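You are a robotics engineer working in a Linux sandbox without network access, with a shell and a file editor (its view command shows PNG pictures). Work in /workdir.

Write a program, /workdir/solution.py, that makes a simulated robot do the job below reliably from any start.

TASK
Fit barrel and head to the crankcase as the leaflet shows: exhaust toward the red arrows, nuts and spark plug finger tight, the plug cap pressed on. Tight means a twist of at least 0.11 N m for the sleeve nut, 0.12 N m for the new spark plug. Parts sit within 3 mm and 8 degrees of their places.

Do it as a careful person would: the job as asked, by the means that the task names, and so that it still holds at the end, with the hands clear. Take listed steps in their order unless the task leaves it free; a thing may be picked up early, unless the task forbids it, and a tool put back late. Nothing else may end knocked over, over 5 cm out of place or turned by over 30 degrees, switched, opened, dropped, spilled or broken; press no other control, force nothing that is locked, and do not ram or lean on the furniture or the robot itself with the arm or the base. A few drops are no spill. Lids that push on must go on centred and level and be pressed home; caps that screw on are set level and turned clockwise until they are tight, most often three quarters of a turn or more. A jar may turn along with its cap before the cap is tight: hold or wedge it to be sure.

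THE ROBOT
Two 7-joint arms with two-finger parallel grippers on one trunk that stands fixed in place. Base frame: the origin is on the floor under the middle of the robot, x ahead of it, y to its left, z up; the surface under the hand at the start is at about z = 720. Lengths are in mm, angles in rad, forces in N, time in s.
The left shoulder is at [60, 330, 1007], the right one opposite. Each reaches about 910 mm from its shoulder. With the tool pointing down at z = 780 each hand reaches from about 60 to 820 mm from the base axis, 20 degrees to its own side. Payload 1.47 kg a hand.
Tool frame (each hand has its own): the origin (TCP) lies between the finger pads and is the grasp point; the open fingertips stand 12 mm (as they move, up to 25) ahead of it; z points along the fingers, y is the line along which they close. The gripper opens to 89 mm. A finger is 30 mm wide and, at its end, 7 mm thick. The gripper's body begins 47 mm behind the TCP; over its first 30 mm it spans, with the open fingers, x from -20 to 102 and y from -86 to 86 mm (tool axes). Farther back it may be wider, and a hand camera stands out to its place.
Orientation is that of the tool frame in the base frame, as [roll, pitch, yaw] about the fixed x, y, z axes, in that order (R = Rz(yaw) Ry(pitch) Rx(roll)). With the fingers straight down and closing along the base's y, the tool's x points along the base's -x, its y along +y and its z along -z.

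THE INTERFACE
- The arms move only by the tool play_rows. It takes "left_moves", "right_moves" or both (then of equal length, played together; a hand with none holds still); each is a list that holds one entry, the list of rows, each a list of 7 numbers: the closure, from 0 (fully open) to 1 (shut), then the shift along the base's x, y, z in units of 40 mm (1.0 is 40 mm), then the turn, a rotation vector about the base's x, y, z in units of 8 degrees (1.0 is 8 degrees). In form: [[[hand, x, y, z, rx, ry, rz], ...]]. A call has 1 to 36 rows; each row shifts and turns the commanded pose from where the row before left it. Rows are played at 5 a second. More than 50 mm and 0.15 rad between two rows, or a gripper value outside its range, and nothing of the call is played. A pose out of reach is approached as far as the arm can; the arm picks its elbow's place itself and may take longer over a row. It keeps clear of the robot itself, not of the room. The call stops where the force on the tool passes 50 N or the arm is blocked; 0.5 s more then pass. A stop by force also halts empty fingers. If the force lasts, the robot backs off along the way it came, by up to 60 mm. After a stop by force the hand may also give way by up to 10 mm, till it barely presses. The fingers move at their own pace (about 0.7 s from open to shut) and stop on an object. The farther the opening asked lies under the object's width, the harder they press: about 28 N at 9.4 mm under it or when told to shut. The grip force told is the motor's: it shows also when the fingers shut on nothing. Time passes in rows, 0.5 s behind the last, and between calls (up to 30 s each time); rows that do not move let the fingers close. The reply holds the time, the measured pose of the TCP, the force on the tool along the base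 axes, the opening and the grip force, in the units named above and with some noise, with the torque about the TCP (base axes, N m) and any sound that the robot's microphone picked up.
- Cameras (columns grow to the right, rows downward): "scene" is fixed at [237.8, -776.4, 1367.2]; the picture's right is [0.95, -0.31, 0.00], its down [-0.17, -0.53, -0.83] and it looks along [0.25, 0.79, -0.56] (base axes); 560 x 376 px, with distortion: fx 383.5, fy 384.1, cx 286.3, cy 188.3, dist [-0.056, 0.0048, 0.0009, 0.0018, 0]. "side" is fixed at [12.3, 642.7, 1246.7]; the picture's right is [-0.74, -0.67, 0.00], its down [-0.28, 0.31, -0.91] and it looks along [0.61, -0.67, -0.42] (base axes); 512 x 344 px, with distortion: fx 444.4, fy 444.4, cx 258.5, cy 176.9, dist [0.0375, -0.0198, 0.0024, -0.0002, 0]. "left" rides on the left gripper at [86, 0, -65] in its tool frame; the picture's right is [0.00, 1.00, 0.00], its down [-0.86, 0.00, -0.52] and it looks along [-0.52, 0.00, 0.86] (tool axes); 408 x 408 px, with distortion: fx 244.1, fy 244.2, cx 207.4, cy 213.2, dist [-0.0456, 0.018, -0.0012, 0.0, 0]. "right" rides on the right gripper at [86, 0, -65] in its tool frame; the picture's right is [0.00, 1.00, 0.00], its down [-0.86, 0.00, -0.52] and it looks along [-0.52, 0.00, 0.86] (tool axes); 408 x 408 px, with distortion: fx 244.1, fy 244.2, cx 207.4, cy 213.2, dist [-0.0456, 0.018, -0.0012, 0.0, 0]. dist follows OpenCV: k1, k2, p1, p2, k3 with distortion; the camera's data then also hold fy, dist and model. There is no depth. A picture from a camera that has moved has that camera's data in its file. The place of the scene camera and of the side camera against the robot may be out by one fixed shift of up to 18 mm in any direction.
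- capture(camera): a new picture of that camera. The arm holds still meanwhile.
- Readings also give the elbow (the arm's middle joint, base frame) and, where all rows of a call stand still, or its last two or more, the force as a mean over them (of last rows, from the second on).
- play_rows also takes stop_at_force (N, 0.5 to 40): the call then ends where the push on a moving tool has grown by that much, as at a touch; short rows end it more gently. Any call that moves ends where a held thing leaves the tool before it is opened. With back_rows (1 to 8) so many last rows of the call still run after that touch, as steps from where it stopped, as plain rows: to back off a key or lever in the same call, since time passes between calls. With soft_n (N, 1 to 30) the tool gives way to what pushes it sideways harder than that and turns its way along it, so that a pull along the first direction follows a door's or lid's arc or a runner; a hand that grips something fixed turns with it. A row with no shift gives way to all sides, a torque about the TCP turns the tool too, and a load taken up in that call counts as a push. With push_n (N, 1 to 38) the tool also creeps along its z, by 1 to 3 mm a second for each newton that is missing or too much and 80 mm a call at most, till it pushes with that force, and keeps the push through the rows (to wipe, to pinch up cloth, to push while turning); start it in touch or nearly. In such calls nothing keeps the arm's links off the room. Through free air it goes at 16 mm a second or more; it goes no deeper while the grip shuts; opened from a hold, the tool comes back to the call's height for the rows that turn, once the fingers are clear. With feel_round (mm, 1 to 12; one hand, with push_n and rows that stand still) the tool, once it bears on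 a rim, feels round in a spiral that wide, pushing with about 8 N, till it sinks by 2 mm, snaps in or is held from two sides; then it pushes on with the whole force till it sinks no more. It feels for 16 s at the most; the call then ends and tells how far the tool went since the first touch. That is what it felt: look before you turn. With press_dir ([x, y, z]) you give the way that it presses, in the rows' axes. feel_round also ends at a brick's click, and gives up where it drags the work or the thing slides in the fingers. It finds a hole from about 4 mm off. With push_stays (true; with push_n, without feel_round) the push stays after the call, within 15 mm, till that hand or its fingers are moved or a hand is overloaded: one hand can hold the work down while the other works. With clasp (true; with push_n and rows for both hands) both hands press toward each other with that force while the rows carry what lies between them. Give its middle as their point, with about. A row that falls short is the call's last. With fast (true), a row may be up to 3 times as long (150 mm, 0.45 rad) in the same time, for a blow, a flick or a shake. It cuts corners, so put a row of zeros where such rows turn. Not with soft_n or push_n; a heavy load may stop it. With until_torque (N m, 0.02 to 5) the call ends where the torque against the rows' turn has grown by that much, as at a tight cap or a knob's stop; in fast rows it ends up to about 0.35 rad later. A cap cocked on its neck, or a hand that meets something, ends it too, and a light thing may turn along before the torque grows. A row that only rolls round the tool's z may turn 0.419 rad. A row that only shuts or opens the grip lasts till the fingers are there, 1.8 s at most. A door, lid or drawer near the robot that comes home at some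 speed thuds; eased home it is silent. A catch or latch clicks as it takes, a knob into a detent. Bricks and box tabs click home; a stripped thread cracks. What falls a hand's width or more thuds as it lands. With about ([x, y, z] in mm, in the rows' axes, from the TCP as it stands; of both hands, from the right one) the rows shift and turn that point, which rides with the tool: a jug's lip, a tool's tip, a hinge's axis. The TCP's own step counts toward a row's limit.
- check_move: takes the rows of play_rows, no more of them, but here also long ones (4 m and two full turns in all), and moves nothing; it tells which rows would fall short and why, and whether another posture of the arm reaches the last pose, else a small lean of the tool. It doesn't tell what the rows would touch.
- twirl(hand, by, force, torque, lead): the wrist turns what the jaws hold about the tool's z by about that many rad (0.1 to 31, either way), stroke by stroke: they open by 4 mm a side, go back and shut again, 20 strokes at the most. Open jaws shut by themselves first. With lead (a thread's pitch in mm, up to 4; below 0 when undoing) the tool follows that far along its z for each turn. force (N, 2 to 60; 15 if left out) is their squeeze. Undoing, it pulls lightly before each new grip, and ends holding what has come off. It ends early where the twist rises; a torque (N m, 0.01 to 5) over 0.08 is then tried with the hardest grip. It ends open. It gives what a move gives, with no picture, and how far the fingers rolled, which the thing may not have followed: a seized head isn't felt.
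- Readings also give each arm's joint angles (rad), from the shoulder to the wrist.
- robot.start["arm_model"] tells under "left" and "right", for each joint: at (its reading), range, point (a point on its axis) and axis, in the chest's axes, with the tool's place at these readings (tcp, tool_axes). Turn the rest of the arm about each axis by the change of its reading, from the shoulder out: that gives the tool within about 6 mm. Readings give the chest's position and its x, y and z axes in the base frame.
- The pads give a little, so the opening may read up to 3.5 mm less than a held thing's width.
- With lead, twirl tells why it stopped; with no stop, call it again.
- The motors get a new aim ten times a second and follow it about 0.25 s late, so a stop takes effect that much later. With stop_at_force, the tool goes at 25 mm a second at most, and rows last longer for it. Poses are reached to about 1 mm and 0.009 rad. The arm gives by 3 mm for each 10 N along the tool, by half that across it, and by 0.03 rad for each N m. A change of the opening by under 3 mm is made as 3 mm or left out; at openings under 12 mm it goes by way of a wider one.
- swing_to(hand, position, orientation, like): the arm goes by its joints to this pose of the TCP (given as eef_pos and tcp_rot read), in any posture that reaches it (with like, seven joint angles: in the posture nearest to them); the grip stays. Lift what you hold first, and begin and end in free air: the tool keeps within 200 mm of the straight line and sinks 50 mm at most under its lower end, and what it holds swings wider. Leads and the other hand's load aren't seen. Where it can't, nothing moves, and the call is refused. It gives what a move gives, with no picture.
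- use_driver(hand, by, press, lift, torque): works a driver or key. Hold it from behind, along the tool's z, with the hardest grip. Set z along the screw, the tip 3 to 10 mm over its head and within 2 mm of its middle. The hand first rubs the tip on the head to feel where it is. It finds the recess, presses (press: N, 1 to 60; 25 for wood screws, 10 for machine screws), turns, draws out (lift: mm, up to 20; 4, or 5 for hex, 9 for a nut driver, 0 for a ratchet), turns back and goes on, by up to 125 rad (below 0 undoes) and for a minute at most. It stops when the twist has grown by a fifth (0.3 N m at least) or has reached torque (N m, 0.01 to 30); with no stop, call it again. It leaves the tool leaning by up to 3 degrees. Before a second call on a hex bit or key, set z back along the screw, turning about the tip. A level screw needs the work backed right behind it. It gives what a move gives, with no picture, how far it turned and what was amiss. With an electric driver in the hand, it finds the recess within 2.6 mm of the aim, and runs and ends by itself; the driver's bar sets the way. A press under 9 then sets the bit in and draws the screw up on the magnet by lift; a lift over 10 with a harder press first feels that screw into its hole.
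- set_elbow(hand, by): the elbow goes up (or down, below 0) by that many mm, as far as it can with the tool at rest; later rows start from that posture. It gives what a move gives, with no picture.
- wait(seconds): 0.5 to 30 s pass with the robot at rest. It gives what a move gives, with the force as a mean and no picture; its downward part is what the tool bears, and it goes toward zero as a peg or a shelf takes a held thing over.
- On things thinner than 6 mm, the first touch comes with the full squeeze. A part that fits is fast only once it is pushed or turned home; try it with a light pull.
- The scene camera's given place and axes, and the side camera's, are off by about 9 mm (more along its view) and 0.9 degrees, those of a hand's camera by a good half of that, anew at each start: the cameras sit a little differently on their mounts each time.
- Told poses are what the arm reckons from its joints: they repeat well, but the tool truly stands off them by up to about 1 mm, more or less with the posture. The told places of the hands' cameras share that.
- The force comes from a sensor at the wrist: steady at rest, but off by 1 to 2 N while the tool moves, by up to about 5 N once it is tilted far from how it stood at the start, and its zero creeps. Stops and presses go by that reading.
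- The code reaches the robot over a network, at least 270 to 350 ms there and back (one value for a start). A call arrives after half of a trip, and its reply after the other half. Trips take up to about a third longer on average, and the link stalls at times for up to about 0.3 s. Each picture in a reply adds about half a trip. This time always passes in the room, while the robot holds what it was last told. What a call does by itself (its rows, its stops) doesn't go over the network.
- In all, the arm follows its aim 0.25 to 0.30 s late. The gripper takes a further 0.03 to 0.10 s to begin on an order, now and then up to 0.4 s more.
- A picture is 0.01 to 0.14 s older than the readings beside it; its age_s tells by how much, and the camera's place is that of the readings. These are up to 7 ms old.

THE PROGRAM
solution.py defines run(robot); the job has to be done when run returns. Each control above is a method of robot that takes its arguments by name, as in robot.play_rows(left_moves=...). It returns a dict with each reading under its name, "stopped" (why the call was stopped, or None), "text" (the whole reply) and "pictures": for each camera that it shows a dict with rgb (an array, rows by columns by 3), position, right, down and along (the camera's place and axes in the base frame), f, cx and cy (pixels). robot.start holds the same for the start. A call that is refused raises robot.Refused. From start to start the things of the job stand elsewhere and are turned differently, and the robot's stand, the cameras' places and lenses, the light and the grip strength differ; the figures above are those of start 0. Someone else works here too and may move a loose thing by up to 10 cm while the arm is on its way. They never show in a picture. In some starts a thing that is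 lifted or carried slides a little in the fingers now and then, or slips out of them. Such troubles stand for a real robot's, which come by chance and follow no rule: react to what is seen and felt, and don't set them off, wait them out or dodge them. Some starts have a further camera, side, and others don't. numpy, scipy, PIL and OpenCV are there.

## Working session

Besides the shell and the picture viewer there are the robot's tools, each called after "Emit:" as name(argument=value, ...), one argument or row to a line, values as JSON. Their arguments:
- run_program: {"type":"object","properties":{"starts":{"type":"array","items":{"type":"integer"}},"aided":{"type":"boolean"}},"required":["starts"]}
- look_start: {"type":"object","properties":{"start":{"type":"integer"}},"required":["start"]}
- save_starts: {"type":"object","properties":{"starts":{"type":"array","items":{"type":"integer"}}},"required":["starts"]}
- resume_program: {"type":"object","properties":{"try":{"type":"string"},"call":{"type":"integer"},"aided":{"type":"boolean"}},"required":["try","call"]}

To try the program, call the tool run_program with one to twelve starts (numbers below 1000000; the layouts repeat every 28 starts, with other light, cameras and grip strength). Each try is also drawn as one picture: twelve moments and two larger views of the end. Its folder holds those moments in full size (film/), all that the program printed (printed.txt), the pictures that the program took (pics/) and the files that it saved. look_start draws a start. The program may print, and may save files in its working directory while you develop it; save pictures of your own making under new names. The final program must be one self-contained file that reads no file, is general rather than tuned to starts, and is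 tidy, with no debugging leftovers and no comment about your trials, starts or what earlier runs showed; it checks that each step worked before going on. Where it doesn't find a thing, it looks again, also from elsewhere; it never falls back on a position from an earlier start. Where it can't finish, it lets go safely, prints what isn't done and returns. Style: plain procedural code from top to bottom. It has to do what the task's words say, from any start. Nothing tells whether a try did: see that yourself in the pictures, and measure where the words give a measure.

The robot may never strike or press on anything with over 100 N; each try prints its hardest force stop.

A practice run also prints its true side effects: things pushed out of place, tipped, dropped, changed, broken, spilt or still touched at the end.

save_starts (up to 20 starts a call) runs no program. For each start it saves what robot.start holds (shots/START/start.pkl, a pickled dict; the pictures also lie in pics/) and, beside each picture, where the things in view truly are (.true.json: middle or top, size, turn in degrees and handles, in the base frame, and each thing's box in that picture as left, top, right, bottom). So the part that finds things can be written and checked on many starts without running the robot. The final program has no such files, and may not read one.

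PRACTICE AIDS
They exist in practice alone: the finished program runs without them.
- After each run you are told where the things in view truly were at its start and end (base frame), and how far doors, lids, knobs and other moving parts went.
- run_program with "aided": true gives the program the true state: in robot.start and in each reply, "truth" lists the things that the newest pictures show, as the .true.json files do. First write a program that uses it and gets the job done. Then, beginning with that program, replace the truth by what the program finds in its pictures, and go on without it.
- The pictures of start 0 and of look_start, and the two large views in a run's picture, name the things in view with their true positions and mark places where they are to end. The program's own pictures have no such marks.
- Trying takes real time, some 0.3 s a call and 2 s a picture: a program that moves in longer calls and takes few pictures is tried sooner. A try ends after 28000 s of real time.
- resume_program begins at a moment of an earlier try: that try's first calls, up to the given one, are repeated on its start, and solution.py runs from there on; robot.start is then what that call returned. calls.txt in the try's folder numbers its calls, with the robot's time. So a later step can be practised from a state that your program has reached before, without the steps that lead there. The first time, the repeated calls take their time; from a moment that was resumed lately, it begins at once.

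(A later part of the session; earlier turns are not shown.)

```bash
cd /workdir; cat src/d_find.py; cat dev/sub.py dev/build.py dev/lg.sh dev/tq.py dev/strokes.py
```

```text
# ----------------------------------------------------------- finding things

def grid(middle, half_x, half_y, cell):
    """Points of a level plane; rows run along y."""
    x, y = np.meshgrid(np.arange(-half_x, half_x + cell / 2, cell), np.arange(-half_y, half_y + cell / 2, cell))
    return middle + np.stack([x, y, 0 * x], -1)


def plan_view(view, kind, points):
    """A channel of a picture, laid out on a grid of points, and which of them are in sight."""
    pixels = project(view, points).astype(np.float32)
    return cv2.remap(channel(view, kind), pixels, None, cv2.INTER_LINEAR), in_sight(view, pixels)


def search(views, shape, kind, points, yaws, count=3, blur=0.8):
    """The poses on a grid in which a flat shape lies best on the pictures' edges: (score, p, R), best first."""
    cell, slopes, cover = points[0, 1, 0] - points[0, 0, 0], 0, 0
    for view in views:
        image, shown = plan_view(view, kind, points)
        slope = np.array(np.gradient(cv2.GaussianBlur(image, None, blur))[::-1])
        slopes, cover = slopes - shown * slope / (np.hypot(*slope) + 5 / (1 + blur)), cover + shown
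    slopes, reach = np.float32(slopes / np.maximum(cover, 1) ** 0.8), int(np.hypot(*shape[:, :2].T).max() / cell) + 1
    scores = []
    for R in turn(UP, np.array(yaws, float)):
        column, row = np.round(shape[:, :3] @ R.T / cell).astype(int).T[:2] + reach
        stamps = np.zeros((2, 2 * reach + 1, 2 * reach + 1), np.float32)
        np.add.at(stamps, (slice(None), row, column), (shape[:, 3:6] @ R.T).T[:2] / len(shape))
        scores.append(sum(cv2.filter2D(slope, -1, stamp, borderType=cv2.BORDER_CONSTANT)
                          for slope, stamp in zip(slopes, stamps)))
    best, found = np.max(scores, 0), []
    for _ in range(count):
        row, column = np.unravel_index(best.argmax(), best.shape)
        found.append((best[row, column], points[row, column], turn(UP, yaws[np.argmax([s[row, column] for s in scores])])))
        cv2.circle(best, (int(column), int(row)), max(reach // 2, 2), -1, -1)
    return found


def place_engine(p, R):
    W['engine'] = (np.array([p[0], p[1], 0.]), R)
    W['fixtures'] = fixtures()
    W['built']['studs'] = [block(at(*stud), 4, 4, STUD_TOP, DECK, 4) for stud in STUDS]
    W['built']['piston'] = [block(at(0, 0, 0), 23, 23, 873.5, corner=23)]


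def spot_engine():
    """Finds the crankcase's green plate roughly; while the pictures leave a doubt, takes more from high up."""
    W['fixtures'] = {'bench': block([0, 0], 2000, 2000, 950, R=np.eye(3)),
                     'beyond': block([1100, 0], 500, 2000, 1200, R=np.eye(3))}
    views = [look(camera) for camera in W['robot'].start['pictures']]
    room, votes = grid(np.array([550., 50., PLATE]), 400, 600, 4), []
    for hand, x, y in ((None, 0, 0), ('left', 400, 100), ('right', 400, -100), ('left', 330, 300), ('right', 330, 0)):
        if hand:
            p, R = np.array([x, y, 1060.]), tool(180 - y / 8)
            go(hand, inverse(hand, p[None], R[None])[0][0], p, R)
            views = [look(hand)]
        votes += [(max(score - 0.3, 1e-3) * (2 if view['hand'] else 1), p)
                  for view in views for score, p, _ in search([view], PLATE_EDGE, 'green', room, [-5, 0, 5], 2, 2.5)]
        weights, places = map(np.array, zip(*votes))
        agree = np.linalg.norm(places[:, None] - places, axis=2) < 55
        support = agree @ weights
        best = agree[support.argmax()]
        if support.max() > 0.4 + 1.5 * support[~best].max(initial=0):
            return np.average(places[best], 0, weights[best]), np.eye(3)
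    raise Trouble('the crankcase was not found')


def calibrate(hand):
    """Measures how the hand's camera sits, by the fingers against the board, and the board's colour in its pictures."""
    side, found = np.sign(shoulder(hand)[1]), []
    spots = [at(-30, y, BOARD) for y in (-270, -200, -130, 130 * side, 250 * side, -300)]
    for spot in sorted(spots, key=lambda spot: np.linalg.norm(spot - shoulder(hand)) > 780):
        try:
            view = look_at(spot, UP, 235, hands=[hand], rays=[(-0.75, 0, 0.66)])
        except Trouble:
            continue
        pixels = project(view, grid(at(-30, 0, BOARD), 140, 360, 8))
        colours = np.array([sample(view['rgb'][..., k], pixels[in_sight(view, pixels)]) for k in range(3)]).T
        W['wood'][hand] = np.float32(np.median(colours / colours.mean(1, keepdims=True).clip(1), 0))
        found.append(mount_from_fingers(view))
        if sum(max(score - 0.75, 0) for _, _, score in found) > 0.25:
            break
    if not found or max(score for _, _, score in found) < 0.6:
        raise Trouble('the %s camera could not be measured' % hand)
    places, axes, scores = map(np.array, zip(*found))
    W['mount'][hand] = (np.average(places, 0, scores ** 20), Rotation.from_matrix(axes).mean(scores ** 20).as_matrix())


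def find_engine():
    """Finds the crankcase, and the side of it that the red arrows mark."""
    place_engine(*spot_engine())
    W['unseen'] = [block(at(-30, 0, 0), 190, 420, 825), block(at(0, 0, 0), 60, 60, 950)]
    for hand in HANDS:
        calibrate(hand)
    views = []
    for towards in ((-0.4, 0, 1), (0, 0.5, 1), (0, -0.5, 1), (0.3, 0, 1)):
        views.append(look_at(at(0, 0, STUD_TOP + 5), towards, 160))
        _, p, R = search(views, PLATE_EDGE, 'green', grid(at(0, 0, PLATE), 150, 160, 2), range(-12, 13, 3), 1)[0]
        p, R, score = fit(views, PLATE_BODY, 'green', p, R)
        sides = [min(np.percentile([plan_view(view, 'red', p + grid([-62, y, 0], 12, 16, 1.5) @ side.T)[0]
                                    for view in views], 97) for y in (-50, 50))
                 for side in R @ turn(UP, [0, 90, 180, 270])]
        if score > 0.55 and max(sides) > 15 + 2 * np.median(sides).clip(0):
            place_engine(p, R)
            W['unseen'] = [block(at(-30, 240, 0), 190, 180, 825)]
            W['exhaust'] = R @ turn(UP, 90 * np.argmax(sides))
            return
    raise Trouble('the plate with the red arrows was not found')


def lying(yaw, slope=0.):
    """The axes of a nut, the plug or the cap whose top end points that way."""
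    return turn(UP, yaw) @ turn([0, 1, 0], 90 - slope) @ turn(UP, 30)


def resting(name, p):
    """Where a part at about this place has its origin: on its holder, if that is there, else on the ground."""
    heights = [z for x, y, z in HOLDERS.get(name, ()) if np.linalg.norm((at(x, y, z) - p)[:2]) < KINDS[name]['width'] / 3]
    return np.array([p[0], p[1], heights[0] if heights else ground(p) + KINDS[name]['rest']])


def patches(view, name, points):
    """Brass patches of about a nut's size, or red ones of the cap's, on a grid: (score, p, R)."""
    (red, shown), (brass, _), (grey, _) = (plan_view(view, kind, points) for kind in ('red', 'brass', 'grey'))
    mask = (brass > np.minimum(12 + 0.2 * grey, 42)) & (red < 0.55 * brass) if name == 'nut' else red > 15 + 0.55 * grey
    mask = cv2.morphologyEx(np.uint8(mask & shown), cv2.MORPH_CLOSE, np.ones((5, 5)))
    count, labels = cv2.connectedComponents(cv2.morphologyEx(mask, cv2.MORPH_OPEN, np.ones((3, 3))))
    cell, found = points[0, 1, 0] - points[0, 0, 0], []
    for label in range(1, count):
        patch = points[labels == label]
        share = len(patch) * cell ** 2 / (560 if name == 'nut' else 900)
        if 0.2 < share < 3.5:
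            spread, axes = np.linalg.eigh(np.cov(patch.T))
            if 2.2 ** 2 < spread[1] < 13 ** 2:
                steep = unit(view['place'] - patch.mean(0))[2]
                found.append((min(share, 1) * steep, patch.mean(0), lying(heading(axes[:, 2]))))
    return found


def plug_likeness(view, p, R):
    """How much a place looks like the plug: a white insulator, a grey hexagon and a dark thread in a row."""
    pieces = [p + np.outer(np.linspace(a, b, 9), R[:, 2]) for a, b in ((0, 22), (-19, -7), (-31, -24))]
    white, _, dark = (np.median(seen(view, 'grey', piece)) + 1 for piece in pieces)
    neutral = min(tint(view, 'steel', piece) for piece in pieces)
    return np.prod(np.clip([2.2 * (white - dark) / (white + dark), neutral / 0.22, white / 150], 0, 1))


# For each kind of part: the height at which it is looked for, the turns that are tried, and the least score.
SOUGHT = {'base gasket': (745.5, range(0, 90, 10), 0.45), 'barrel': (815, range(0, 90, 6), 0.5),
          'head gasket': (745.5, range(0, 90, 10), 0.38), 'head': (760, range(0, 180, 6), 0.29),
          'washer': (743.6, [0], 0.68), 'nut': (740, None, 0.18), 'plug': (742, range(0, 360, 15), 0.5),
          'cap': (742, None, 0.2)}


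def spot(view, name, middle, half_x, half_y):
    """What may be loose parts of one kind, in a stretch of the bench round that middle: (score, p, R)."""
    (height, yaws, least), kind = SOUGHT[name], KINDS[name]
    points = grid(middle * [1, 1, 0] + height * UP, half_x, half_y, 1.5)
    if name == 'plug':
        found = [(score, p, lying(heading(R[:, 0]))) for score, p, R in search([view], INSULATOR, 'white', points, yaws, 12)]
        found = [(score * plug_likeness(view, p, R), p, R) for score, p, R in found]
    elif yaws is None:
        found = patches(view, name, points)
    else:
        found = search([view], kind['shape'], kind['colour'], points, yaws, 5 if name == 'washer' else 1)
    engine = np.array([W['fixtures']['case'], W['fixtures']['shaft'], *sum(W['built'].values(), [])])
    return [(score, p, R) for score, p, R in found if score > least and in_clear_view(view['place'][None], p, engine, 0)[0]]


def loose(name):
    return [part for part in W['loose'] if part['kind'] == name]


def survey():
    """Looks over the board, and on from elsewhere while some are missing, and lists the parts still to be fitted."""
    views, found = [], {name: [] for name in W['wanted']}
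    for k, (x, y, z) in enumerate([(-30, 270, 830), (125, 70, 745), (125, -70, 745), (-30, -270, 745), (-120, -30, 745),
                                   (-120, 300, 830), (-130, 110, 830), (90, -340, 745), (-130, -340, 745),
                                   (70, 320, 830), (0, -130, 745), (0, 130, 830)]):
        try:
            views.append(look_at(at(x, y, z) + W['shuffle'] * W['dice'].uniform(-5, 5, 3), UP, 1060 - z))
        except Trouble as trouble:
            print(trouble)
            continue
        parts = []
        for name in found:
            found[name] += [(*each, views[-1]) for each in spot(views[-1], name, at(-5, 0, 0), 200, 460)]
            apart = 24 if name in ('nut', 'washer') else np.inf
            for _, p, R, view in sorted(found[name], key=lambda each: -each[0]):
                if all(np.linalg.norm(p - part['p']) > apart for part in parts if part['kind'] == name):
                    parts.append(dict(kind=name, p=p, R=R, view=view))
        if k >= 4 and all(sum(part['kind'] == name for part in parts) >= W['wanted'].count(name) for name in found):
            break
    if not views:
        raise Trouble('the board could not be looked at')
    for part in parts:
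        kind, view = KINDS[part['kind']], part.pop('view')
        if 'radius' not in kind:
            part['p'], part['R'], _ = fit([view], kind['shape'], kind['colour'], resting(part['kind'], part['p']), part['R'])
        if part['kind'] == 'barrel':
            W['unseen'] = [block(part['p'], 71, 71, 795, corner=71)]
    W['loose'] = parts
    if not W['leaflet']:
        above = [view for view in views if (view['place'] - at(70, 0, 0)) @ W['engine'][1][:, 0] > 0]
        yaws = heading(W['engine'][1][:, 0]) + np.arange(-3, 3.1, 0.5)
        for score, p, R in search(above, LEAFLET_EDGE, 'light', grid(at(173, 110, 850), 20, 110, 1), yaws, 1, 2) if above else ():
            if score > 0.7:
                W['leaflet'] = (p * [1, 1, 0], R)
                W['fixtures'] = fixtures()


def exhaust_seen(view, p, R):
    """Whether the brown stub shows at the barrel's -x side; None if the picture does not show that spot."""
    points = p + grid(np.array([-61., 0, -32]), 5, 6, 2).reshape(-1, 3) @ R.T
    body = np.array([block(p, 45, 45, p[2], R=R)])
    if in_clear_view(view['place'][None], points.mean(0), body, 0)[0] and in_sight(view, project(view, points)).all():
        red, steel = (np.median(seen(view, kind, points) / (seen(view, 'grey', points) + 3)) for kind in ('red', 'steel'))
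        return bool(0.04 < min(red + 0.02, red + steel / 2) and red < 0.6)
    return None


def examine_barrel(part):
    """Finds out on which side the barrel's exhaust is: from above, then from its likeliest sides, till two looks agree."""
    sides, votes, looked = part['R'] @ turn(UP, [0, 90, 180, 270]), np.zeros(4), np.zeros(4)
    for k in range(6):
        side = np.argmax(votes - looked)
        looked[side] += 1.5 * (k > 0)
        try:
            view = look_at(part['p'], UP - 0.4 * (k > 0) * sides[side][:, 0], 220, part)
        except Trouble as trouble:
            print(trouble)
            continue
        p, R, score = fit([view], BARREL, 'light', part['p'], part['R'], (3, 3, 0, 0, 0, 3))
        if score < 0.4 or np.linalg.norm(p - part['p']) > 6:
            raise Trouble('the barrel is not where it was')
        votes += [{True: 1, None: 0, False: -1}[exhaust_seen(view, p, axes)] for axes in sides]
        second, best = np.argsort(votes)[-2:]
        if votes[best] >= 2 + max(votes[second], 0):
            part['R'], W['unseen'] = sides[best], []
            return True
    raise Trouble("the barrel's exhaust was not found")


def outline(part):
    """The shape and channel by which a loose part is fitted; off the board, only the plug's insulator stands out."""
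    ends = part['p'] + np.outer([-30, 30], part['R'][:, 2])
    if part['kind'] == 'plug' and min(map(ground, ends)) < BOARD:
        return PLUG[3:4], 'white'
    return KINDS[part['kind']]['shape'], KINDS[part['kind']]['colour']


def fit_rod(part, views, spots):
    """Fits a nut, the plug or the cap, seen at these spots in the views, as lying, leaning or standing."""
    kind, (shape, colour), fits = KINDS[part['kind']], outline(part), []
    flat = ground(part['p']) + kind['rest']
    for height, slope, bonus in ((flat, 0, 0.1), (BOARD + 4, 25, 0), (BOARD + 4, -25, 0),
                                 (ground(part['p']) + kind['box'][1][2], 90, 0)):
        p = np.mean([on_level(view, project(view, place), height)[0] for view, place in zip(views, spots)], 0)
        p, R, score = fit(views, shape, colour, p, lying(heading(part['R'][:, 2]), slope), (9, 9, 2, 12, 12, 12),
                          (12, 8, 5, 3, 2))
        fits.append((score + bonus, p, R))
    score, p, R = max(fits, key=lambda each: each[0])
    if abs(R[2, 2]) < 0.12 and abs(p[2] - flat) < 3:
        p, R, _ = fit(views, shape, colour, resting(part['kind'], p), lying(heading(R[:, 2])), spans=(4, 3, 2))
    part.update(p=p, R=R)
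    return score


def bore_seen(view, p, R):
    """How much of a bore shows in a nut's end at -z; None if the picture does not show that end well."""
    face = p - 17 * R[:, 2]
    inner, outer = (face + np.vstack([ring(r)[:, :3] for r in radii]) @ R.T for radii in ((1.8, 2.6, 3.3), (5.2, 6)))
    if unit(view['place'] - face) @ -R[:, 2] > 0.34 and in_sight(view, project(view, outer)).all():
        return 1 - np.percentile(seen(view, 'grey', inner), 20) / (np.median(seen(view, 'grey', outer)) + 1e-6)


def examine_rod(part):
    """Measures how a nut, the plug or the cap lies; returns whether it also showed which way round it is."""
    name, views, spots, axis = part['kind'], [], [], unit(part['R'][:, 2] * [1, 1, 0])
    across = np.cross(UP, axis)
    for aside in [1.1 * axis, -1.1 * axis] * (name == 'nut') + [0.4 * across, -0.4 * across, 0.4 * axis, -0.4 * axis]:
        try:
            view = look_at(part['p'], UP + aside, 150 if name == 'nut' else 180, part)
        except Trouble as trouble:
            print(trouble)
            continue
        near = [each for each in spot(view, name, part['p'], 75, 75) if np.linalg.norm((each[1] - part['p'])[:2]) < 28]
        if near:
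            _, p, R = min(near, key=lambda each: np.linalg.norm(each[1] - part['p']) - 20 * each[0])
            views, spots = views + [view], spots + [p]
            if len(views) == 1:
                part['R'] = R
        elif not views:
            break
        if len(views) > 1 and np.linalg.norm(views[-1]['place'] - views[0]['place']) > 45:
            break
    if not views or fit_rod(part, views, spots) < 0.45:
        raise Trouble('the %s is not where it was' % name)
    p, ways = part['p'], [part['R'], part['R'] @ turn([1, 0, 0], 180)]
    if name == 'cap':
        nubs = [sum(seen(view, 'grey', p + np.outer([24.5, 25.5, 26.5], R[:, 2])).mean() for view in views) for R in ways]
        part['R'] = ways[np.argmin(nubs)]
    if name == 'nut':
        bores = [[bore_seen(view, p, R) for view in views] for R in ways]
        first, second = (max([each for each in end if each is not None], default=0.22) for end in bores)
        part['R'] = ways[int(second > first)]
        return abs(first - second) > 0.09
    return True


def examine(part):
    """Looks closely at a loose part, where the survey does not tell enough; returns whether its pose is now known."""
    if part['kind'] == 'barrel':
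        return examine_barrel(part)
    return 'radius' not in KINDS[part['kind']] or examine_rod(part)
A,B,C,D,H,Y=['/workdir/src/%s.py'%n for n in ('a_base','b_vision','c_plan','d_find','e_hand','y_main')]
def sub(f,a,b,n=1):
    s=open(f).read(); assert s.count(a)>=1,(f,a); assert n==0 or s.count(a)==n,(s.count(a),a); open(f,'w').write(s.replace(a,b))
def func(f,name,new):
    import re
    s=open(f).read(); i=s.index('\ndef %s('%name)+1; m=re.search(r'\n\n\n(?=\S)',s[i:]); j=i+m.start() if m else len(s.rstrip('\n'))
    open(f,'w').write(s[:i]+new.strip('\n')+s[j:])
import sys,glob,base64,zlib
s=''.join(open(f).read() for f in sorted(glob.glob('/workdir/src/[a-z]_*.py')))
for f in sys.argv[1:]:
    if ':' in f:
        r,n=f.split(':');d=open('/workdir/runs/%s/cp/%03d.pkl'%(r,int(n)),'rb').read();s+='\nRESUME=%r\n'%base64.b64encode(zlib.compress(d)).decode()
    else: s+='\n'+open('/workdir/dev/%s.py'%f).read()
compile(s,'solution.py','exec');open('/workdir/solution.py','w').write(s);print(len(s.split('\n')),'lines')
#!/bin/bash
# lg.sh RUN FROM TO [grep -v pattern]; every Nth slide line only
awk -v a=$2 -v b=$3 '$1>=a && $1<=b' /workdir/runs/$1/log.txt | grep -v -E "${4:-^$}" | awk -v N=${N:-1000} '/ slide/{n++; last=$0; if(n%N==0){print; last=""}; next} {if(last!=""){print last; last=""} print}' | cut -d' ' -f1,3- | sed 's/ \. / /' | cut -c1-${W:-130}
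import re,sys,glob,numpy as np
for f in sorted(glob.glob('/workdir/runs/%s_*/log.txt'%sys.argv[1]),key=lambda f:int(re.search(r'start(\d+)',f)[1])):
    L=[l for l in open(f) if ' . ' in l];out=[]
    def P(l):
        m=re.search(r'\[(.*?)\] \[(.*?)\] (\S+) w([\d.]+)/(\d+)',l);return np.array(m[1].split(),float),np.array(m[2].split(),float),float(m[3]),float(m[4]),int(m[5])
    n=0;peak=0
    for a,b,c in zip(L,L[1:],L[2:]):
        if 'arc<screw_in' in a: n+=1
        if 'arc<screw_in' in a and 'jaws<screw_in' in b and ' screw_in' in c:
            A,B=P(a),P(b);out.append('%.2f(w%.1f,%d)'%(A[2]-B[2],A[3],n));n=0;g=A[4]
    print(re.search(r'start(\d+)',f)[1],'grip',g if out else '',' '.join(out))
import re,sys
f='/workdir/runs/%s/log.txt'%sys.argv[1];a,b=map(int,sys.argv[2:4]);cur=[]
for l in open(f):
    m=re.search(r'^(\d+) .*\. . \[(.*?)\] \[(.*?)\] (\S+) w([\d.]+)/(\d+) (\S+)(.*)',l)
    if m and a<=int(m[1])<=b and 'screw_in' in m[7]:
        if int(m[6])<5:
            if cur: print(m[1],len(cur),' '.join(cur[:2]),'..',' '.join(cur[2:][-3:]),'| open',m[4])
            cur=[]
        else: cur.append('%s/%s%s'%(m[4],m[5],'!'*bool(m[8].strip())))
```

```bash
cd /workdir; cat dev/wrap.py dev/dv.py dev/t_way.py; cat /tmp/m.py; ls; ls tries 2>/dev/null | tail -20
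```

```text
# ======================================================== development logging
import pickle, sys, time, traceback, os
LOG = dict(views=[], calls=0, t0=time.process_time(), quiet=0)
def fmt(x):
    if isinstance(x, np.ndarray): return '[' + ' '.join('%.1f' % v for v in x).replace('-0.0', '0').replace('.0', '') + ']'
    return '%.2f' % x if isinstance(x, (float, np.floating)) else x
def log(*a):
    with open('log.txt', 'a') as f:
        print(LOG['calls'], '%.0f' % W['now'].get('clock', 0), *map(fmt, a), file=f)
SKIP = ('call', '_call', 'play', 'move', 'must_move', 'shift', 'swing', 'go', '<listcomp>', '<lambda>', '<genexpr>', 'install', 'do_job', 'fetch', 'examine', 'measure_load_', 'fit', 'look')
def where(n=3):
    return '<'.join([f.name for f in reversed(traceback.extract_stack()[:-2]) if f.name not in SKIP][:n]).split('<run')[0]
def state():
    return {k: v for k, v in W.items() if k not in ('robot', 'now')}
def look(camera):
    r = W['robot'].capture(camera=camera); v = as_view(r['pictures'][camera], camera if camera in HANDS else None); LOG['calls'] += 1
    LOG['views'].append(dict({k: x for k, x in v.items() if k not in ('rgb', 'hidden')}, call=LOG['calls'], camera=camera, where=where(4), truth=r.get('truth'),
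                             held=pickle.loads(pickle.dumps(W['held'])), engine=W.get('engine'), exhaust=W.get('exhaust'), loose=pickle.loads(pickle.dumps(W['loose'])), wanted=list(W['wanted'])))
    v['call'] = LOG['calls']; LOG['truth'] = r.get('truth')
    pickle.dump(dict(views=LOG['views'], mount=W['mount'], wood=W['wood']), open('views.pkl', 'wb'))
    log('look', camera[0], where(), r.get('heard', ''))
    return v
_call = call
def call(name, **k):
    LOG['calls'] += 1
    try:
        s = _call(name, **k)
    except Trouble as e:
        LOG['calls'] -= 1; raise
    h = k.get('hand') or ('left' if 'left_moves' in k else 'right'); r = W['now']
    why = (s or '').replace('stopped in', '').replace('the force on the tool changed by as much as was asked', 'FORCE').replace('the torque grew by the amount asked', 'TORQUE').replace('(%s hand)' % h, '').split('; the comm')[0][:120]
    log('.', h[0], pose(h)[0], felt(h), r[h + '_wrist_torque'][2], 'w%.1f/%.0f' % (opening(h), r[h + '_grip_force']), where(2), why)
    if r.get('heard'): log('HEARD', r['heard'])
    return s
_fit = fit
def fit(views, shape, kind, p, R, *a, **k):
    out = _fit(views, shape, kind, p, R, *a, **k)
    if LOG['quiet']: LOG['fits'].append(out[2])
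    elif 'mount_from' not in where():
        log('fit', kind, len(views), out[0], 'by', out[0] - p, np.degrees(rotvec(out[1] @ R.T)), float(out[2]), where(1))
    return out
_ml = measure_load
def measure_load(*a):
    LOG.update(quiet=1, fits=[]); p, R = load_pose()
    try: v = _ml(*a)
    finally: LOG['quiet'] = 0
    q, Q = load_pose(); things = LOG['truth'] or []
    things = things['things'] if isinstance(things, dict) else things
    t = min([t for t in things if W['held']['kind'] in t['name']], key=lambda t: np.linalg.norm(t['centre'] - q), default=None)
    log('load', W['held']['kind'], q, 'tilt %.0f' % np.degrees(np.arccos(min(Q[2, 2], 1))), 'by', q - p, np.degrees(rotvec(Q @ R.T)), float(LOG['fits'][0]), float(max(LOG['fits'][1:])),
        *(['TRUE', t['centre'] - q, t['tilt']] if t else []))
    return v
_mff = mount_from_fingers
def mount_from_fingers(v):
    out = _mff(v); log('mount', out[0], float(out[2])); return out
def Trouble_init(self, *a):
    Exception.__init__(self, *a); log('TROUBLE', *a, where(4))
Trouble.__init__ = Trouble_init
def checkpoint(name):
    if W['wanted'] and W['wanted'][0] == STOP: raise Trouble('dev stop')
    os.makedirs('cp', exist_ok=True); pickle.dump(dict(state(), calls=LOG['calls']), open('cp/%03d.pkl' % LOG['calls'], 'wb')); log('DONE', name, 'cpu %.0f' % (time.process_time() - LOG['t0']))
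_recover = recover
def recover(*a):
    os.makedirs('cp', exist_ok=True); pickle.dump(dict(state(), calls=LOG['calls']), open('cp/%03d.pkl' % LOG['calls'], 'wb'))
    return _recover(*a)

RESUME = STOP = None
_run = run
def run(robot):
    if 'tweak' in globals(): tweak(robot)
    if not RESUME:
        try: return _run(robot)
        except Exception as e:
            log('CRASH', traceback.format_exc()); return print('Stopped by crash', repr(e)[:80])
    import base64, zlib
    begin(robot); W.update(pickle.loads(zlib.decompress(base64.b64decode(RESUME)))); LOG['calls'] = W.pop('calls')
    try: do_job()
    except Trouble as e: print('Stopped', e)
    finish()
def print(*a, _p=print, **k):
    if 'file' in k: return _p(*a, **k)
    if str(a[0]).startswith('Stopped'): _p('%d:' % LOG['calls'], *a)
import pickle,time,glob,os
for f in sorted(glob.glob('/workdir/src/[a-y]_*.py')): exec(compile(open(f).read(),f,'exec'))
np.set_printoptions(precision=2,suppress=True,linewidth=170)
W.update(mount={},wood={},leaflet=None,built={},unseen=[],loose=[],held=None,shuffle=0.,busy=None,dice=np.random.default_rng(0));learn_arms(pickle.load(open('/workdir/shots/0/start.pkl','rb')))
def things(v,name=''):
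    T=v.get('truth') or [];return [t for t in (T['things'] if isinstance(T,dict) else T) if name in t['name']]
def old_views(run,names,h,fix=(0,0,0)):
    P=pickle.load(open('/workdir/runs/%s/pics.pkl'%run,'rb'));out=[]
    off=np.load('/workdir/dev/off0_%s.npy'%h)
    for n in names:
        pic,W['now']=P[n];v=as_view(pic,h)
        if h not in W['mount']:
            v['place']=v['place']+v['axes']@(off[:3]+fix);v['axes']=v['axes']@Rotation.from_rotvec(off[3:]).as_matrix();hide_fingers(v)
        out.append(v)
    return out
def drawn(v,items=(),sc=3,crop=None,g=0.7,kind=None,label=''):
    im=(255*(v['rgb'][:,:,::-1]/255)**g).astype(np.uint8) if kind is None else cv2.cvtColor(np.clip(128+2*channel(v,kind),0,255).astype(np.uint8),cv2.COLOR_GRAY2BGR)
    im=cv2.resize(im,None,fx=sc,fy=sc,interpolation=cv2.INTER_CUBIC)
    for shape,p,R in items:
        pts,nn=edge_points(v,shape,p,R);uv=project(v,pts@R.T+p);ok=in_sight(v,uv)
        for (a,b),o in zip((uv+.5)*sc-.5,ok):
            if abs(a)<1e4 and abs(b)<1e4: cv2.circle(im,(int(round(a)),int(round(b))),1,(0,0,255) if o else (255,0,0),-1)
    if crop:
        u,w=project(v,items[0][1]) if len(crop)==1 else crop[1:];r=int(crop[0]*sc)
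        im=cv2.getRectSubPix(im,(2*r,2*r),(int(u*sc),int(w*sc)))
    cv2.putText(im,label,(4,16),0,0.5,(0,255,255),1)
    return im
def sheet(ims,cols,out='/tmp/a.png'):
    ims=list(ims);H=max(i.shape[0] for i in ims);Wd=max(i.shape[1] for i in ims)
    ims=[cv2.copyMakeBorder(i,0,H-i.shape[0],0,Wd-i.shape[1],0) for i in ims]
    while len(ims)%cols: ims.append(np.zeros_like(ims[0]))
    cv2.imwrite(out,np.vstack([np.hstack(ims[i:i+cols]) for i in range(0,len(ims),cols)]))
def ortho(v,c,yaw,hx,hy,sc=10,grid=5):
    xs,ys=np.meshgrid(np.arange(-hx,hx,1/sc),np.arange(hy,-hy,-1/sc));P=np.stack([xs,ys,0*xs],-1)@turn(UP,yaw).T+c;uv=project(v,P).astype(np.float32)
    im=cv2.remap((255*(v['rgb'][:,:,::-1]/255)**.7).astype(np.uint8),uv[...,0],uv[...,1],cv2.INTER_CUBIC)
    if grid:
        for x in np.arange(-hx//grid*grid,hx,grid):
            for y in np.arange(-hy//grid*grid,hy,grid): cv2.circle(im,(int((x+hx)*sc),int((hy-y)*sc)),2 if x==0 or y==0 else 1,(255,255,0),-1)
    return im
def load(run):
    """views of a logged run, by call number"""
    d=glob.glob('/workdir/runs/%s*'%run if '_' not in run else '/workdir/runs/%s'%run)[0];D=pickle.load(open(d+'/views.pkl','rb'));W['mount'],W['wood']=D['mount'],D['wood'];out={}
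    files=sorted([f for f in glob.glob(d+'/pics/*.png') if not os.path.basename(f).startswith('000')],key=lambda f:int(os.path.basename(f).split('_')[0]))
    for v,f in zip(D['views'],files[-len(D['views']):] if len(files)>len(D['views'])+1 else files):
        v['rgb']=cv2.imread(f)[:,:,::-1].astype(np.float32);v['hidden']=np.zeros(v['rgb'].shape[:2],np.uint8)
        if v['hand']:
            if v['hand'] in W['mount']: mount(v,*W['mount'][v['hand']])
            hide_fingers(v)
        out[v['call']]=v
        if v.get('engine'): W['engine']=v['engine']
    return out
exec(open('/workdir/dev/dv.py').read())
import sys
cases=[]
for run,cp in (('026_start39',324),('026_start43',None),('026_start51',None)):
    f=sorted(glob.glob('/workdir/runs/%s/cp/*.pkl'%run),key=lambda f:int(os.path.basename(f)[:-4]))[-1]
    S=pickle.load(open(f,'rb'));cases.append(S)
for LOWK in map(float,sys.argv[1:]):
    res=[];t=time.time()
    for S in cases:
        W.update(S);W['held']=None;W['shuffle']=0;W['dice']=np.random.default_rng(1);W['now']={h+'_joint angles':W['home'][h] for h in HANDS}
        r=np.random.default_rng(0);P=np.array([at(r.uniform(-150,130),r.uniform(-340,340),0)+UP*r.choice([785,785,990]) for _ in range(200)]);R=np.array([tool(r.uniform(0,360),r.choice([0,15,30,45])) for _ in P])
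        for hand in HANDS:
            o=options(P,R,np.zeros(200),hand_balls(28),[0],None,0.5,[hand]);r.shuffle(o)
            blocks=np.vstack([obstacles(),other_arm(hand)]);balls=hand_balls(28)
            for a,b in list(zip(o,o[1:]))[:10]:
                if free_way(hand,a[3],b[3],balls,blocks): continue
                w=find_way(hand,headroom(hand,a[3],balls,blocks)[1],headroom(hand,b[3],balls,blocks)[1],balls,blocks);res.append(-1 if w is None else len(w))
    print(LOWK,len(res),np.bincount(np.array(res)+1),'%.0fs'%(time.time()-t))
exec(open('/workdir/dev/dv.py').read())
exec(open('/workdir/dev/mock.py').read())
exec(open('/workdir/dev/wrap.py').read().replace("open('log.txt', 'a')","open('/tmp/log.txt', 'a')").replace("open('views.pkl', 'wb')","open('/tmp/views.pkl', 'wb')"))
from builtins import print
open('/tmp/log.txt','w')
V=load('024_start0');m=Mock(globals(),0);begin(m)
def restore(c):
    W.update(pickle.load(open('/workdir/runs/024_start0/cp/%03d.pkl'%c,'rb')));W['heard']='';W['built']={};place_engine(*W['engine'])
    all_=['base gasket', 'barrel', 'head gasket', 'head'] + ['washer'] * 4 + ['nut'] * 4 + ['plug', 'cap']
    for k,n in enumerate(all_[:14-len(W['wanted'])]): W['built'][14-k]=room_taken(n,at(*STUDS[k%4]) if n in('nut','washer') else at(0,0,0),0)
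real=look_at
for c,n,k in ((80,'base gasket',0),(263,'barrel',0),(300,'head gasket',0),(334,'head',0),(391,'washer',0),(334,'washer',1),(512,'washer',3),(627,'nut',0),(699,'nut',1),(783,'nut',2),(627,'nut',3),(993,'plug',0),(860,'plug',0),(1103,'cap',0),(993,'cap',0)):
    restore(c);look_at=lambda *a,**k:V[c]
    print(c,n,shows_in_place(n,at(*STUDS[k]) if n in('nut','washer') else at(0,0,0)),end='; ')
look_at=real
restore(993);W['built'][1]=room_taken('cap',at(0,0,0),2)
for h in HANDS: m.put(h,W['home'][h],*[x[0] for x in forward(h,W['home'][h][None])[:2]])
W['now']=m.r
try: press_cap(at(0,0,0))
except Trouble as e: print(e)
W['built'].pop(1)
m.width=lambda h:0
restore(860);W['built'][2]=room_taken('plug',at(0,0,0),9);m.width=lambda h:21
try: screw_in('plug',at(0,0,0))
except Trouble as e: print(e)
W['built'].pop(2)
restore(993);m.width=lambda h:20
W['loose']=[dict(kind='cap',p=np.array([419,40,742.]),R=lying(185))]
g=plan_fitting(W['loose'][0],at(0,0,0));h=g['hand'];go(h,g['q'],g['p']+24*UP,g['R'],30);jaws(h,8)
W['held']=dict(in_tool(g['p'],g['R'],W['loose'].pop()),hand=h,had=np.eye(3))
shows_in_place=lambda *a:True;press_cap=lambda *a:0
install('cap',at(0,0,0));finish();print('ok')
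dev
pics
runs
shots
solution.py
src
start0
truth.txt
```

```bash
cd /workdir; python dev/tq.py 031; grep -n "DONE" runs/031_start88/log.txt | tail -4; grep -n "DONE" runs/031_start99/log.txt | tail -4; tail -30 runs/031_start88/printed.txt | cut -c1-200; ls runs/031_start88
```

```text
85 grip 28 0.21(w14.4,20) 0.21(w14.4,23) 0.20(w14.4,24) 0.20(w14.4,21) 0.19(w20.9,23)
87 grip 26 0.29(w14.5,76) 0.20(w14.5,129) 0.19(w14.5,71) 0.25(w14.5,53) 0.44(w21.5,48)
88 grip 21 0.20(w15.2,124) 0.14(w15.6,333) 0.27(w14.4,20) 0.16(w14.4,74) 0.03(w20.8,78)
91 grip 26 0.17(w14.4,133) 0.19(w14.4,85) 0.25(w14.4,29) 0.17(w14.4,71) 0.47(w21.2,49)
93 grip 28 0.21(w13.9,25) 0.21(w14.5,29) 0.20(w14.5,34)
94 grip 28 0.19(w14.4,38) 0.18(w15.6,37) 0.20(w15.2,34) 0.21(w14.8,53) 0.50(w21.6,14)
95 grip 28 0.18(w14.3,64) 0.23(w14.3,24) 0.22(w14.9,22) 0.21(w14.3,28) 0.18(w20.8,24)
96 grip 28 0.19(w14.9,19) 0.21(w14.3,32) 0.25(w14.3,29) 0.26(w14.3,41) 0.20(w20.8,15)
98 grip  
99 grip 28 0.19(w14.3,103) 0.21(w14.9,89) 0.20(w13.9,19) 0.18(w15.2,46) 0.14(w20.8,119)
107 grip 27 0.21(w14.4,28) 0.19(w14.1,19) 0.19(w14.4,54) 0.28(w14.8,73) 0.20(w20.7,15)
109 grip 28 0.23(w15.2,28) 0.19(w14.7,58) 0.21(w15.6,32) 0.17(w14.1,36) 0.23(w20.9,13)
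1157:1028 2112 DONE nut cpu 36
1375:1218 2566 DONE nut cpu 49
1553:1372 2876 DONE plug cpu 53
1694:1492 3071 DONE cap cpu 59
1035:889 1836 DONE nut cpu 46
1199:1030 2194 DONE nut cpu 52
1391:1205 2583 DONE plug cpu 57
1527:1320 2774 DONE cap cpu 64
calls.txt
cp
film
film.png
log.txt
pics
printed.txt
solution.py
views.pkl
```

```bash
cd /workdir; python dev/strokes.py 031_start88 1028 1372 | cut -c1-150; echo; python dev/strokes.py 031_start99 1030 1205 | cut -c1-150; echo;  python dev/strokes.py 031_start88 500 1028 | cut -c1-150 | tail -32
```

```text
1145 7 0.02/16.0 0.02/16.0 .. 0.03/16.0 0.03/16.0 0.02/16.0 | open -0.02
1150 4 -0.02/14.0 -0.02/14.0 .. -0.01/14.0 0.01/14.0 | open -0.02
1154 3 0.02/14.0 0.02/14.0 .. 0.01/14.0 | open -0.02
1156 1 0.01/14.0 ..  | open -0.02
1158 1 0.01/14.0 ..  | open -0.02
1160 1 0.01/14.0 ..  | open -0.02
1165 4 0.03/14.0 0.03/14.0 .. 0.02/14.0 0.01/14.0 | open -0.01
1167 1 0.01/14.0 ..  | open -0.01
1169 1 0.01/14.0 ..  | open -0.01
1171 1 0.02/14.0 ..  | open -0.01
1173 1 0.01/14.0 ..  | open -0.02
1175 1 0.01/14.0 ..  | open -0.02
1177 1 0.02/14.0 ..  | open -0.02
1179 1 0.02/14.0 ..  | open -0.02
1181 1 0.01/14.0 ..  | open -0.02
1183 1 0.01/14.0 ..  | open -0.02
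1185 1 0.00/14.0 ..  | open -0.03
1188 2 0.03/14.0 0.01/14.0 ..  | open -0.02
1212 23 -0.13/14.0! 0.12/14.0 .. -0.07/14.4 0.05/14.0! 0.17/14.4 | open 0.01
1287 7 0.07/24.0 0.08/24.0 .. 0.07/24.0 0.08/24.0 0.09/24.0 | open -0.05
1298 10 0.00/20.8 0.00/20.8 .. 0.10/20.8 0.06/20.8 0.09/20.8 | open -0.06
1306 7 0.07/20.8 0.08/20.8 .. 0.10/20.8 0.11/20.8 0.06/20.8 | open -0.05
1314 7 0.04/20.8 0.07/20.8 .. 0.09/20.8 0.09/20.8 0.08/20.8 | open -0.06
1325 10 -0.06/20.8! -0.06/20.8 .. 0.10/20.8 0.10/20.8 0.10/20.8 | open -0.06
1333 7 0.09/20.8 0.08/20.8 .. 0.09/20.8 0.08/20.8 0.08/20.8 | open -0.05
1341 7 0.08/20.8 0.09/20.8 .. 0.07/20.8 0.09/20.8 0.08/20.8 | open -0.09
1358 16 -0.01/20.8! 0.00/20.8 .. 0.05/20.8 0.06/20.8 0.08/20.8 | open 0.05

1087 7 0.00/23.6 0.01/23.6 .. 0.02/23.2 0.04/23.2 -0.02/23.2 | open -0.08
1113 25 -0.05/22.9 -0.02/22.9 .. -0.02/20.8 0.01/20.8 0.00/20.8 | open -0.08
1124 10 -0.06/20.8! -0.09/20.8 .. 0.01/20.8 0.01/20.8 0.01/20.8 | open -0.10
1132 7 -0.03/20.8 0.01/20.8 .. 0.02/20.8 0.02/20.8 0.03/20.8 | open -0.11
1140 7 -0.01/20.8 -0.01/20.8 .. 0.02/20.8 0.01/20.8 0.01/20.8 | open -0.08
1148 7 -0.02/20.8 0.02/20.8 .. 0.02/20.8 0.00/20.8 0.05/20.8 | open -0.08
1156 7 -0.02/20.8 0.03/20.8 .. -0.02/20.8 0.02/20.8 0.04/20.8 | open -0.10
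1168 11 -0.07/20.8! -0.05/20.8 .. 0.04/20.8 0.03/20.8 0.03/20.8 | open -0.09
1176 7 -0.02/20.8 -0.01/20.8 .. 0.01/20.8 0.03/20.8 0.01/20.8 | open -0.09
1184 7 0.02/20.8 0.03/20.8 .. 0.00/20.8 0.03/20.8 -0.04/20.8 | open -0.09
1195 10 -0.06/20.8! -0.05/20.8 .. 0.01/20.8 -0.03/20.8 0.01/20.8 | open -0.07
1199 3 0.08/20.8 0.03/20.8 .. 0.15/20.8 | open 0.01

676 1 -0.03/14.0 ..  | open -0.04
678 1 -0.04/14.0 ..  | open -0.04
686 7 -0.04/16.0 -0.01/16.0 .. -0.04/15.2 -0.05/15.2 -0.08/14.8 | open -0.06
707 20 -0.12/14.4 0.05/14.0 .. -0.02/15.6 -0.05/15.2 -0.05/14.8 | open -0.04
728 20 -0.13/14.4 -0.10/14.0 .. -0.04/15.6 -0.07/15.2 -0.06/15.2 | open -0.03
743 14 -0.11/14.8 -0.13/14.4 .. -0.02/15.6 -0.03/15.2 -0.05/15.2 | open -0.04
764 20 -0.13/14.8 -0.14/14.4 .. -0.06/15.6 -0.08/15.6 -0.08/15.2 | open -0.03
784 19 -0.11/14.8 -0.15/14.4 .. 0.02/16.0 -0.02/15.6 -0.05/15.6 | open -0.05
795 10 0.05/16.0 0.03/16.0 .. -0.02/16.0 -0.03/15.6 -0.08/15.6 | open -0.05
806 10 0.05/16.0 0.04/16.0 .. -0.04/16.0 -0.04/15.6 -0.06/15.6 | open -0.07
817 10 0.04/16.0 0.03/16.0 .. -0.06/16.0 -0.03/15.6 -0.05/15.6 | open -0.07
828 10 0.06/15.6 0.02/16.0 .. -0.03/16.0 -0.07/15.6 -0.06/15.6 | open -0.06
839 10 0.04/15.6 0.04/16.0 .. -0.06/16.0 0.00/15.6 -0.03/15.6 | open -0.05
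850 10 0.03/15.6 0.05/16.0 .. -0.01/16.0 -0.06/15.6 -0.07/15.6 | open -0.05
861 10 -0.03/15.6 0.05/16.0 .. -0.01/16.0 -0.02/15.6 -0.06/15.6 | open -0.05
872 10 0.04/15.6 0.06/16.0 .. -0.02/16.0 -0.02/16.0 -0.03/15.6 | open -0.04
883 10 0.05/15.6 -0.01/16.0 .. 0.01/16.0 -0.01/16.0 -0.05/15.6 | open -0.04
894 10 0.07/15.6 0.05/16.0 .. -0.03/16.0 -0.02/16.0 -0.05/15.6 | open -0.03
905 10 0.07/15.6 0.07/16.0 .. 0.00/16.0 0.00/16.0 -0.01/15.6 | open -0.03
916 10 0.08/15.6 0.06/16.0 .. 0.02/16.0 0.02/16.0 -0.01/15.6 | open -0.04
927 10 0.09/15.6 0.09/16.0 .. 0.02/16.0 -0.04/16.0 -0.06/15.6 | open -0.05
938 10 0.05/15.6 0.08/16.0 .. 0.00/16.0 -0.02/16.0 -0.06/15.6 | open -0.05
940 1 0.09/15.6 ..  | open -0.05
995 1 0.01/14.0 ..  | open 0.00
997 1 0.00/14.0 ..  | open -0.01
999 1 0.00/14.0 ..  | open 0.00
1001 1 0.00/14.0 ..  | open -0.01
1003 1 -0.01/14.0 ..  | open 0.00
1005 1 -0.01/14.0 ..  | open 0.00
1007 1 -0.01/14.0 ..  | open 0.00
1009 1 -0.01/14.0 ..  | open 0.00
1014 4 0.10/14.0 0.06/14.0 .. 0.12/14.4 0.27/14.4 | open 0.00
```

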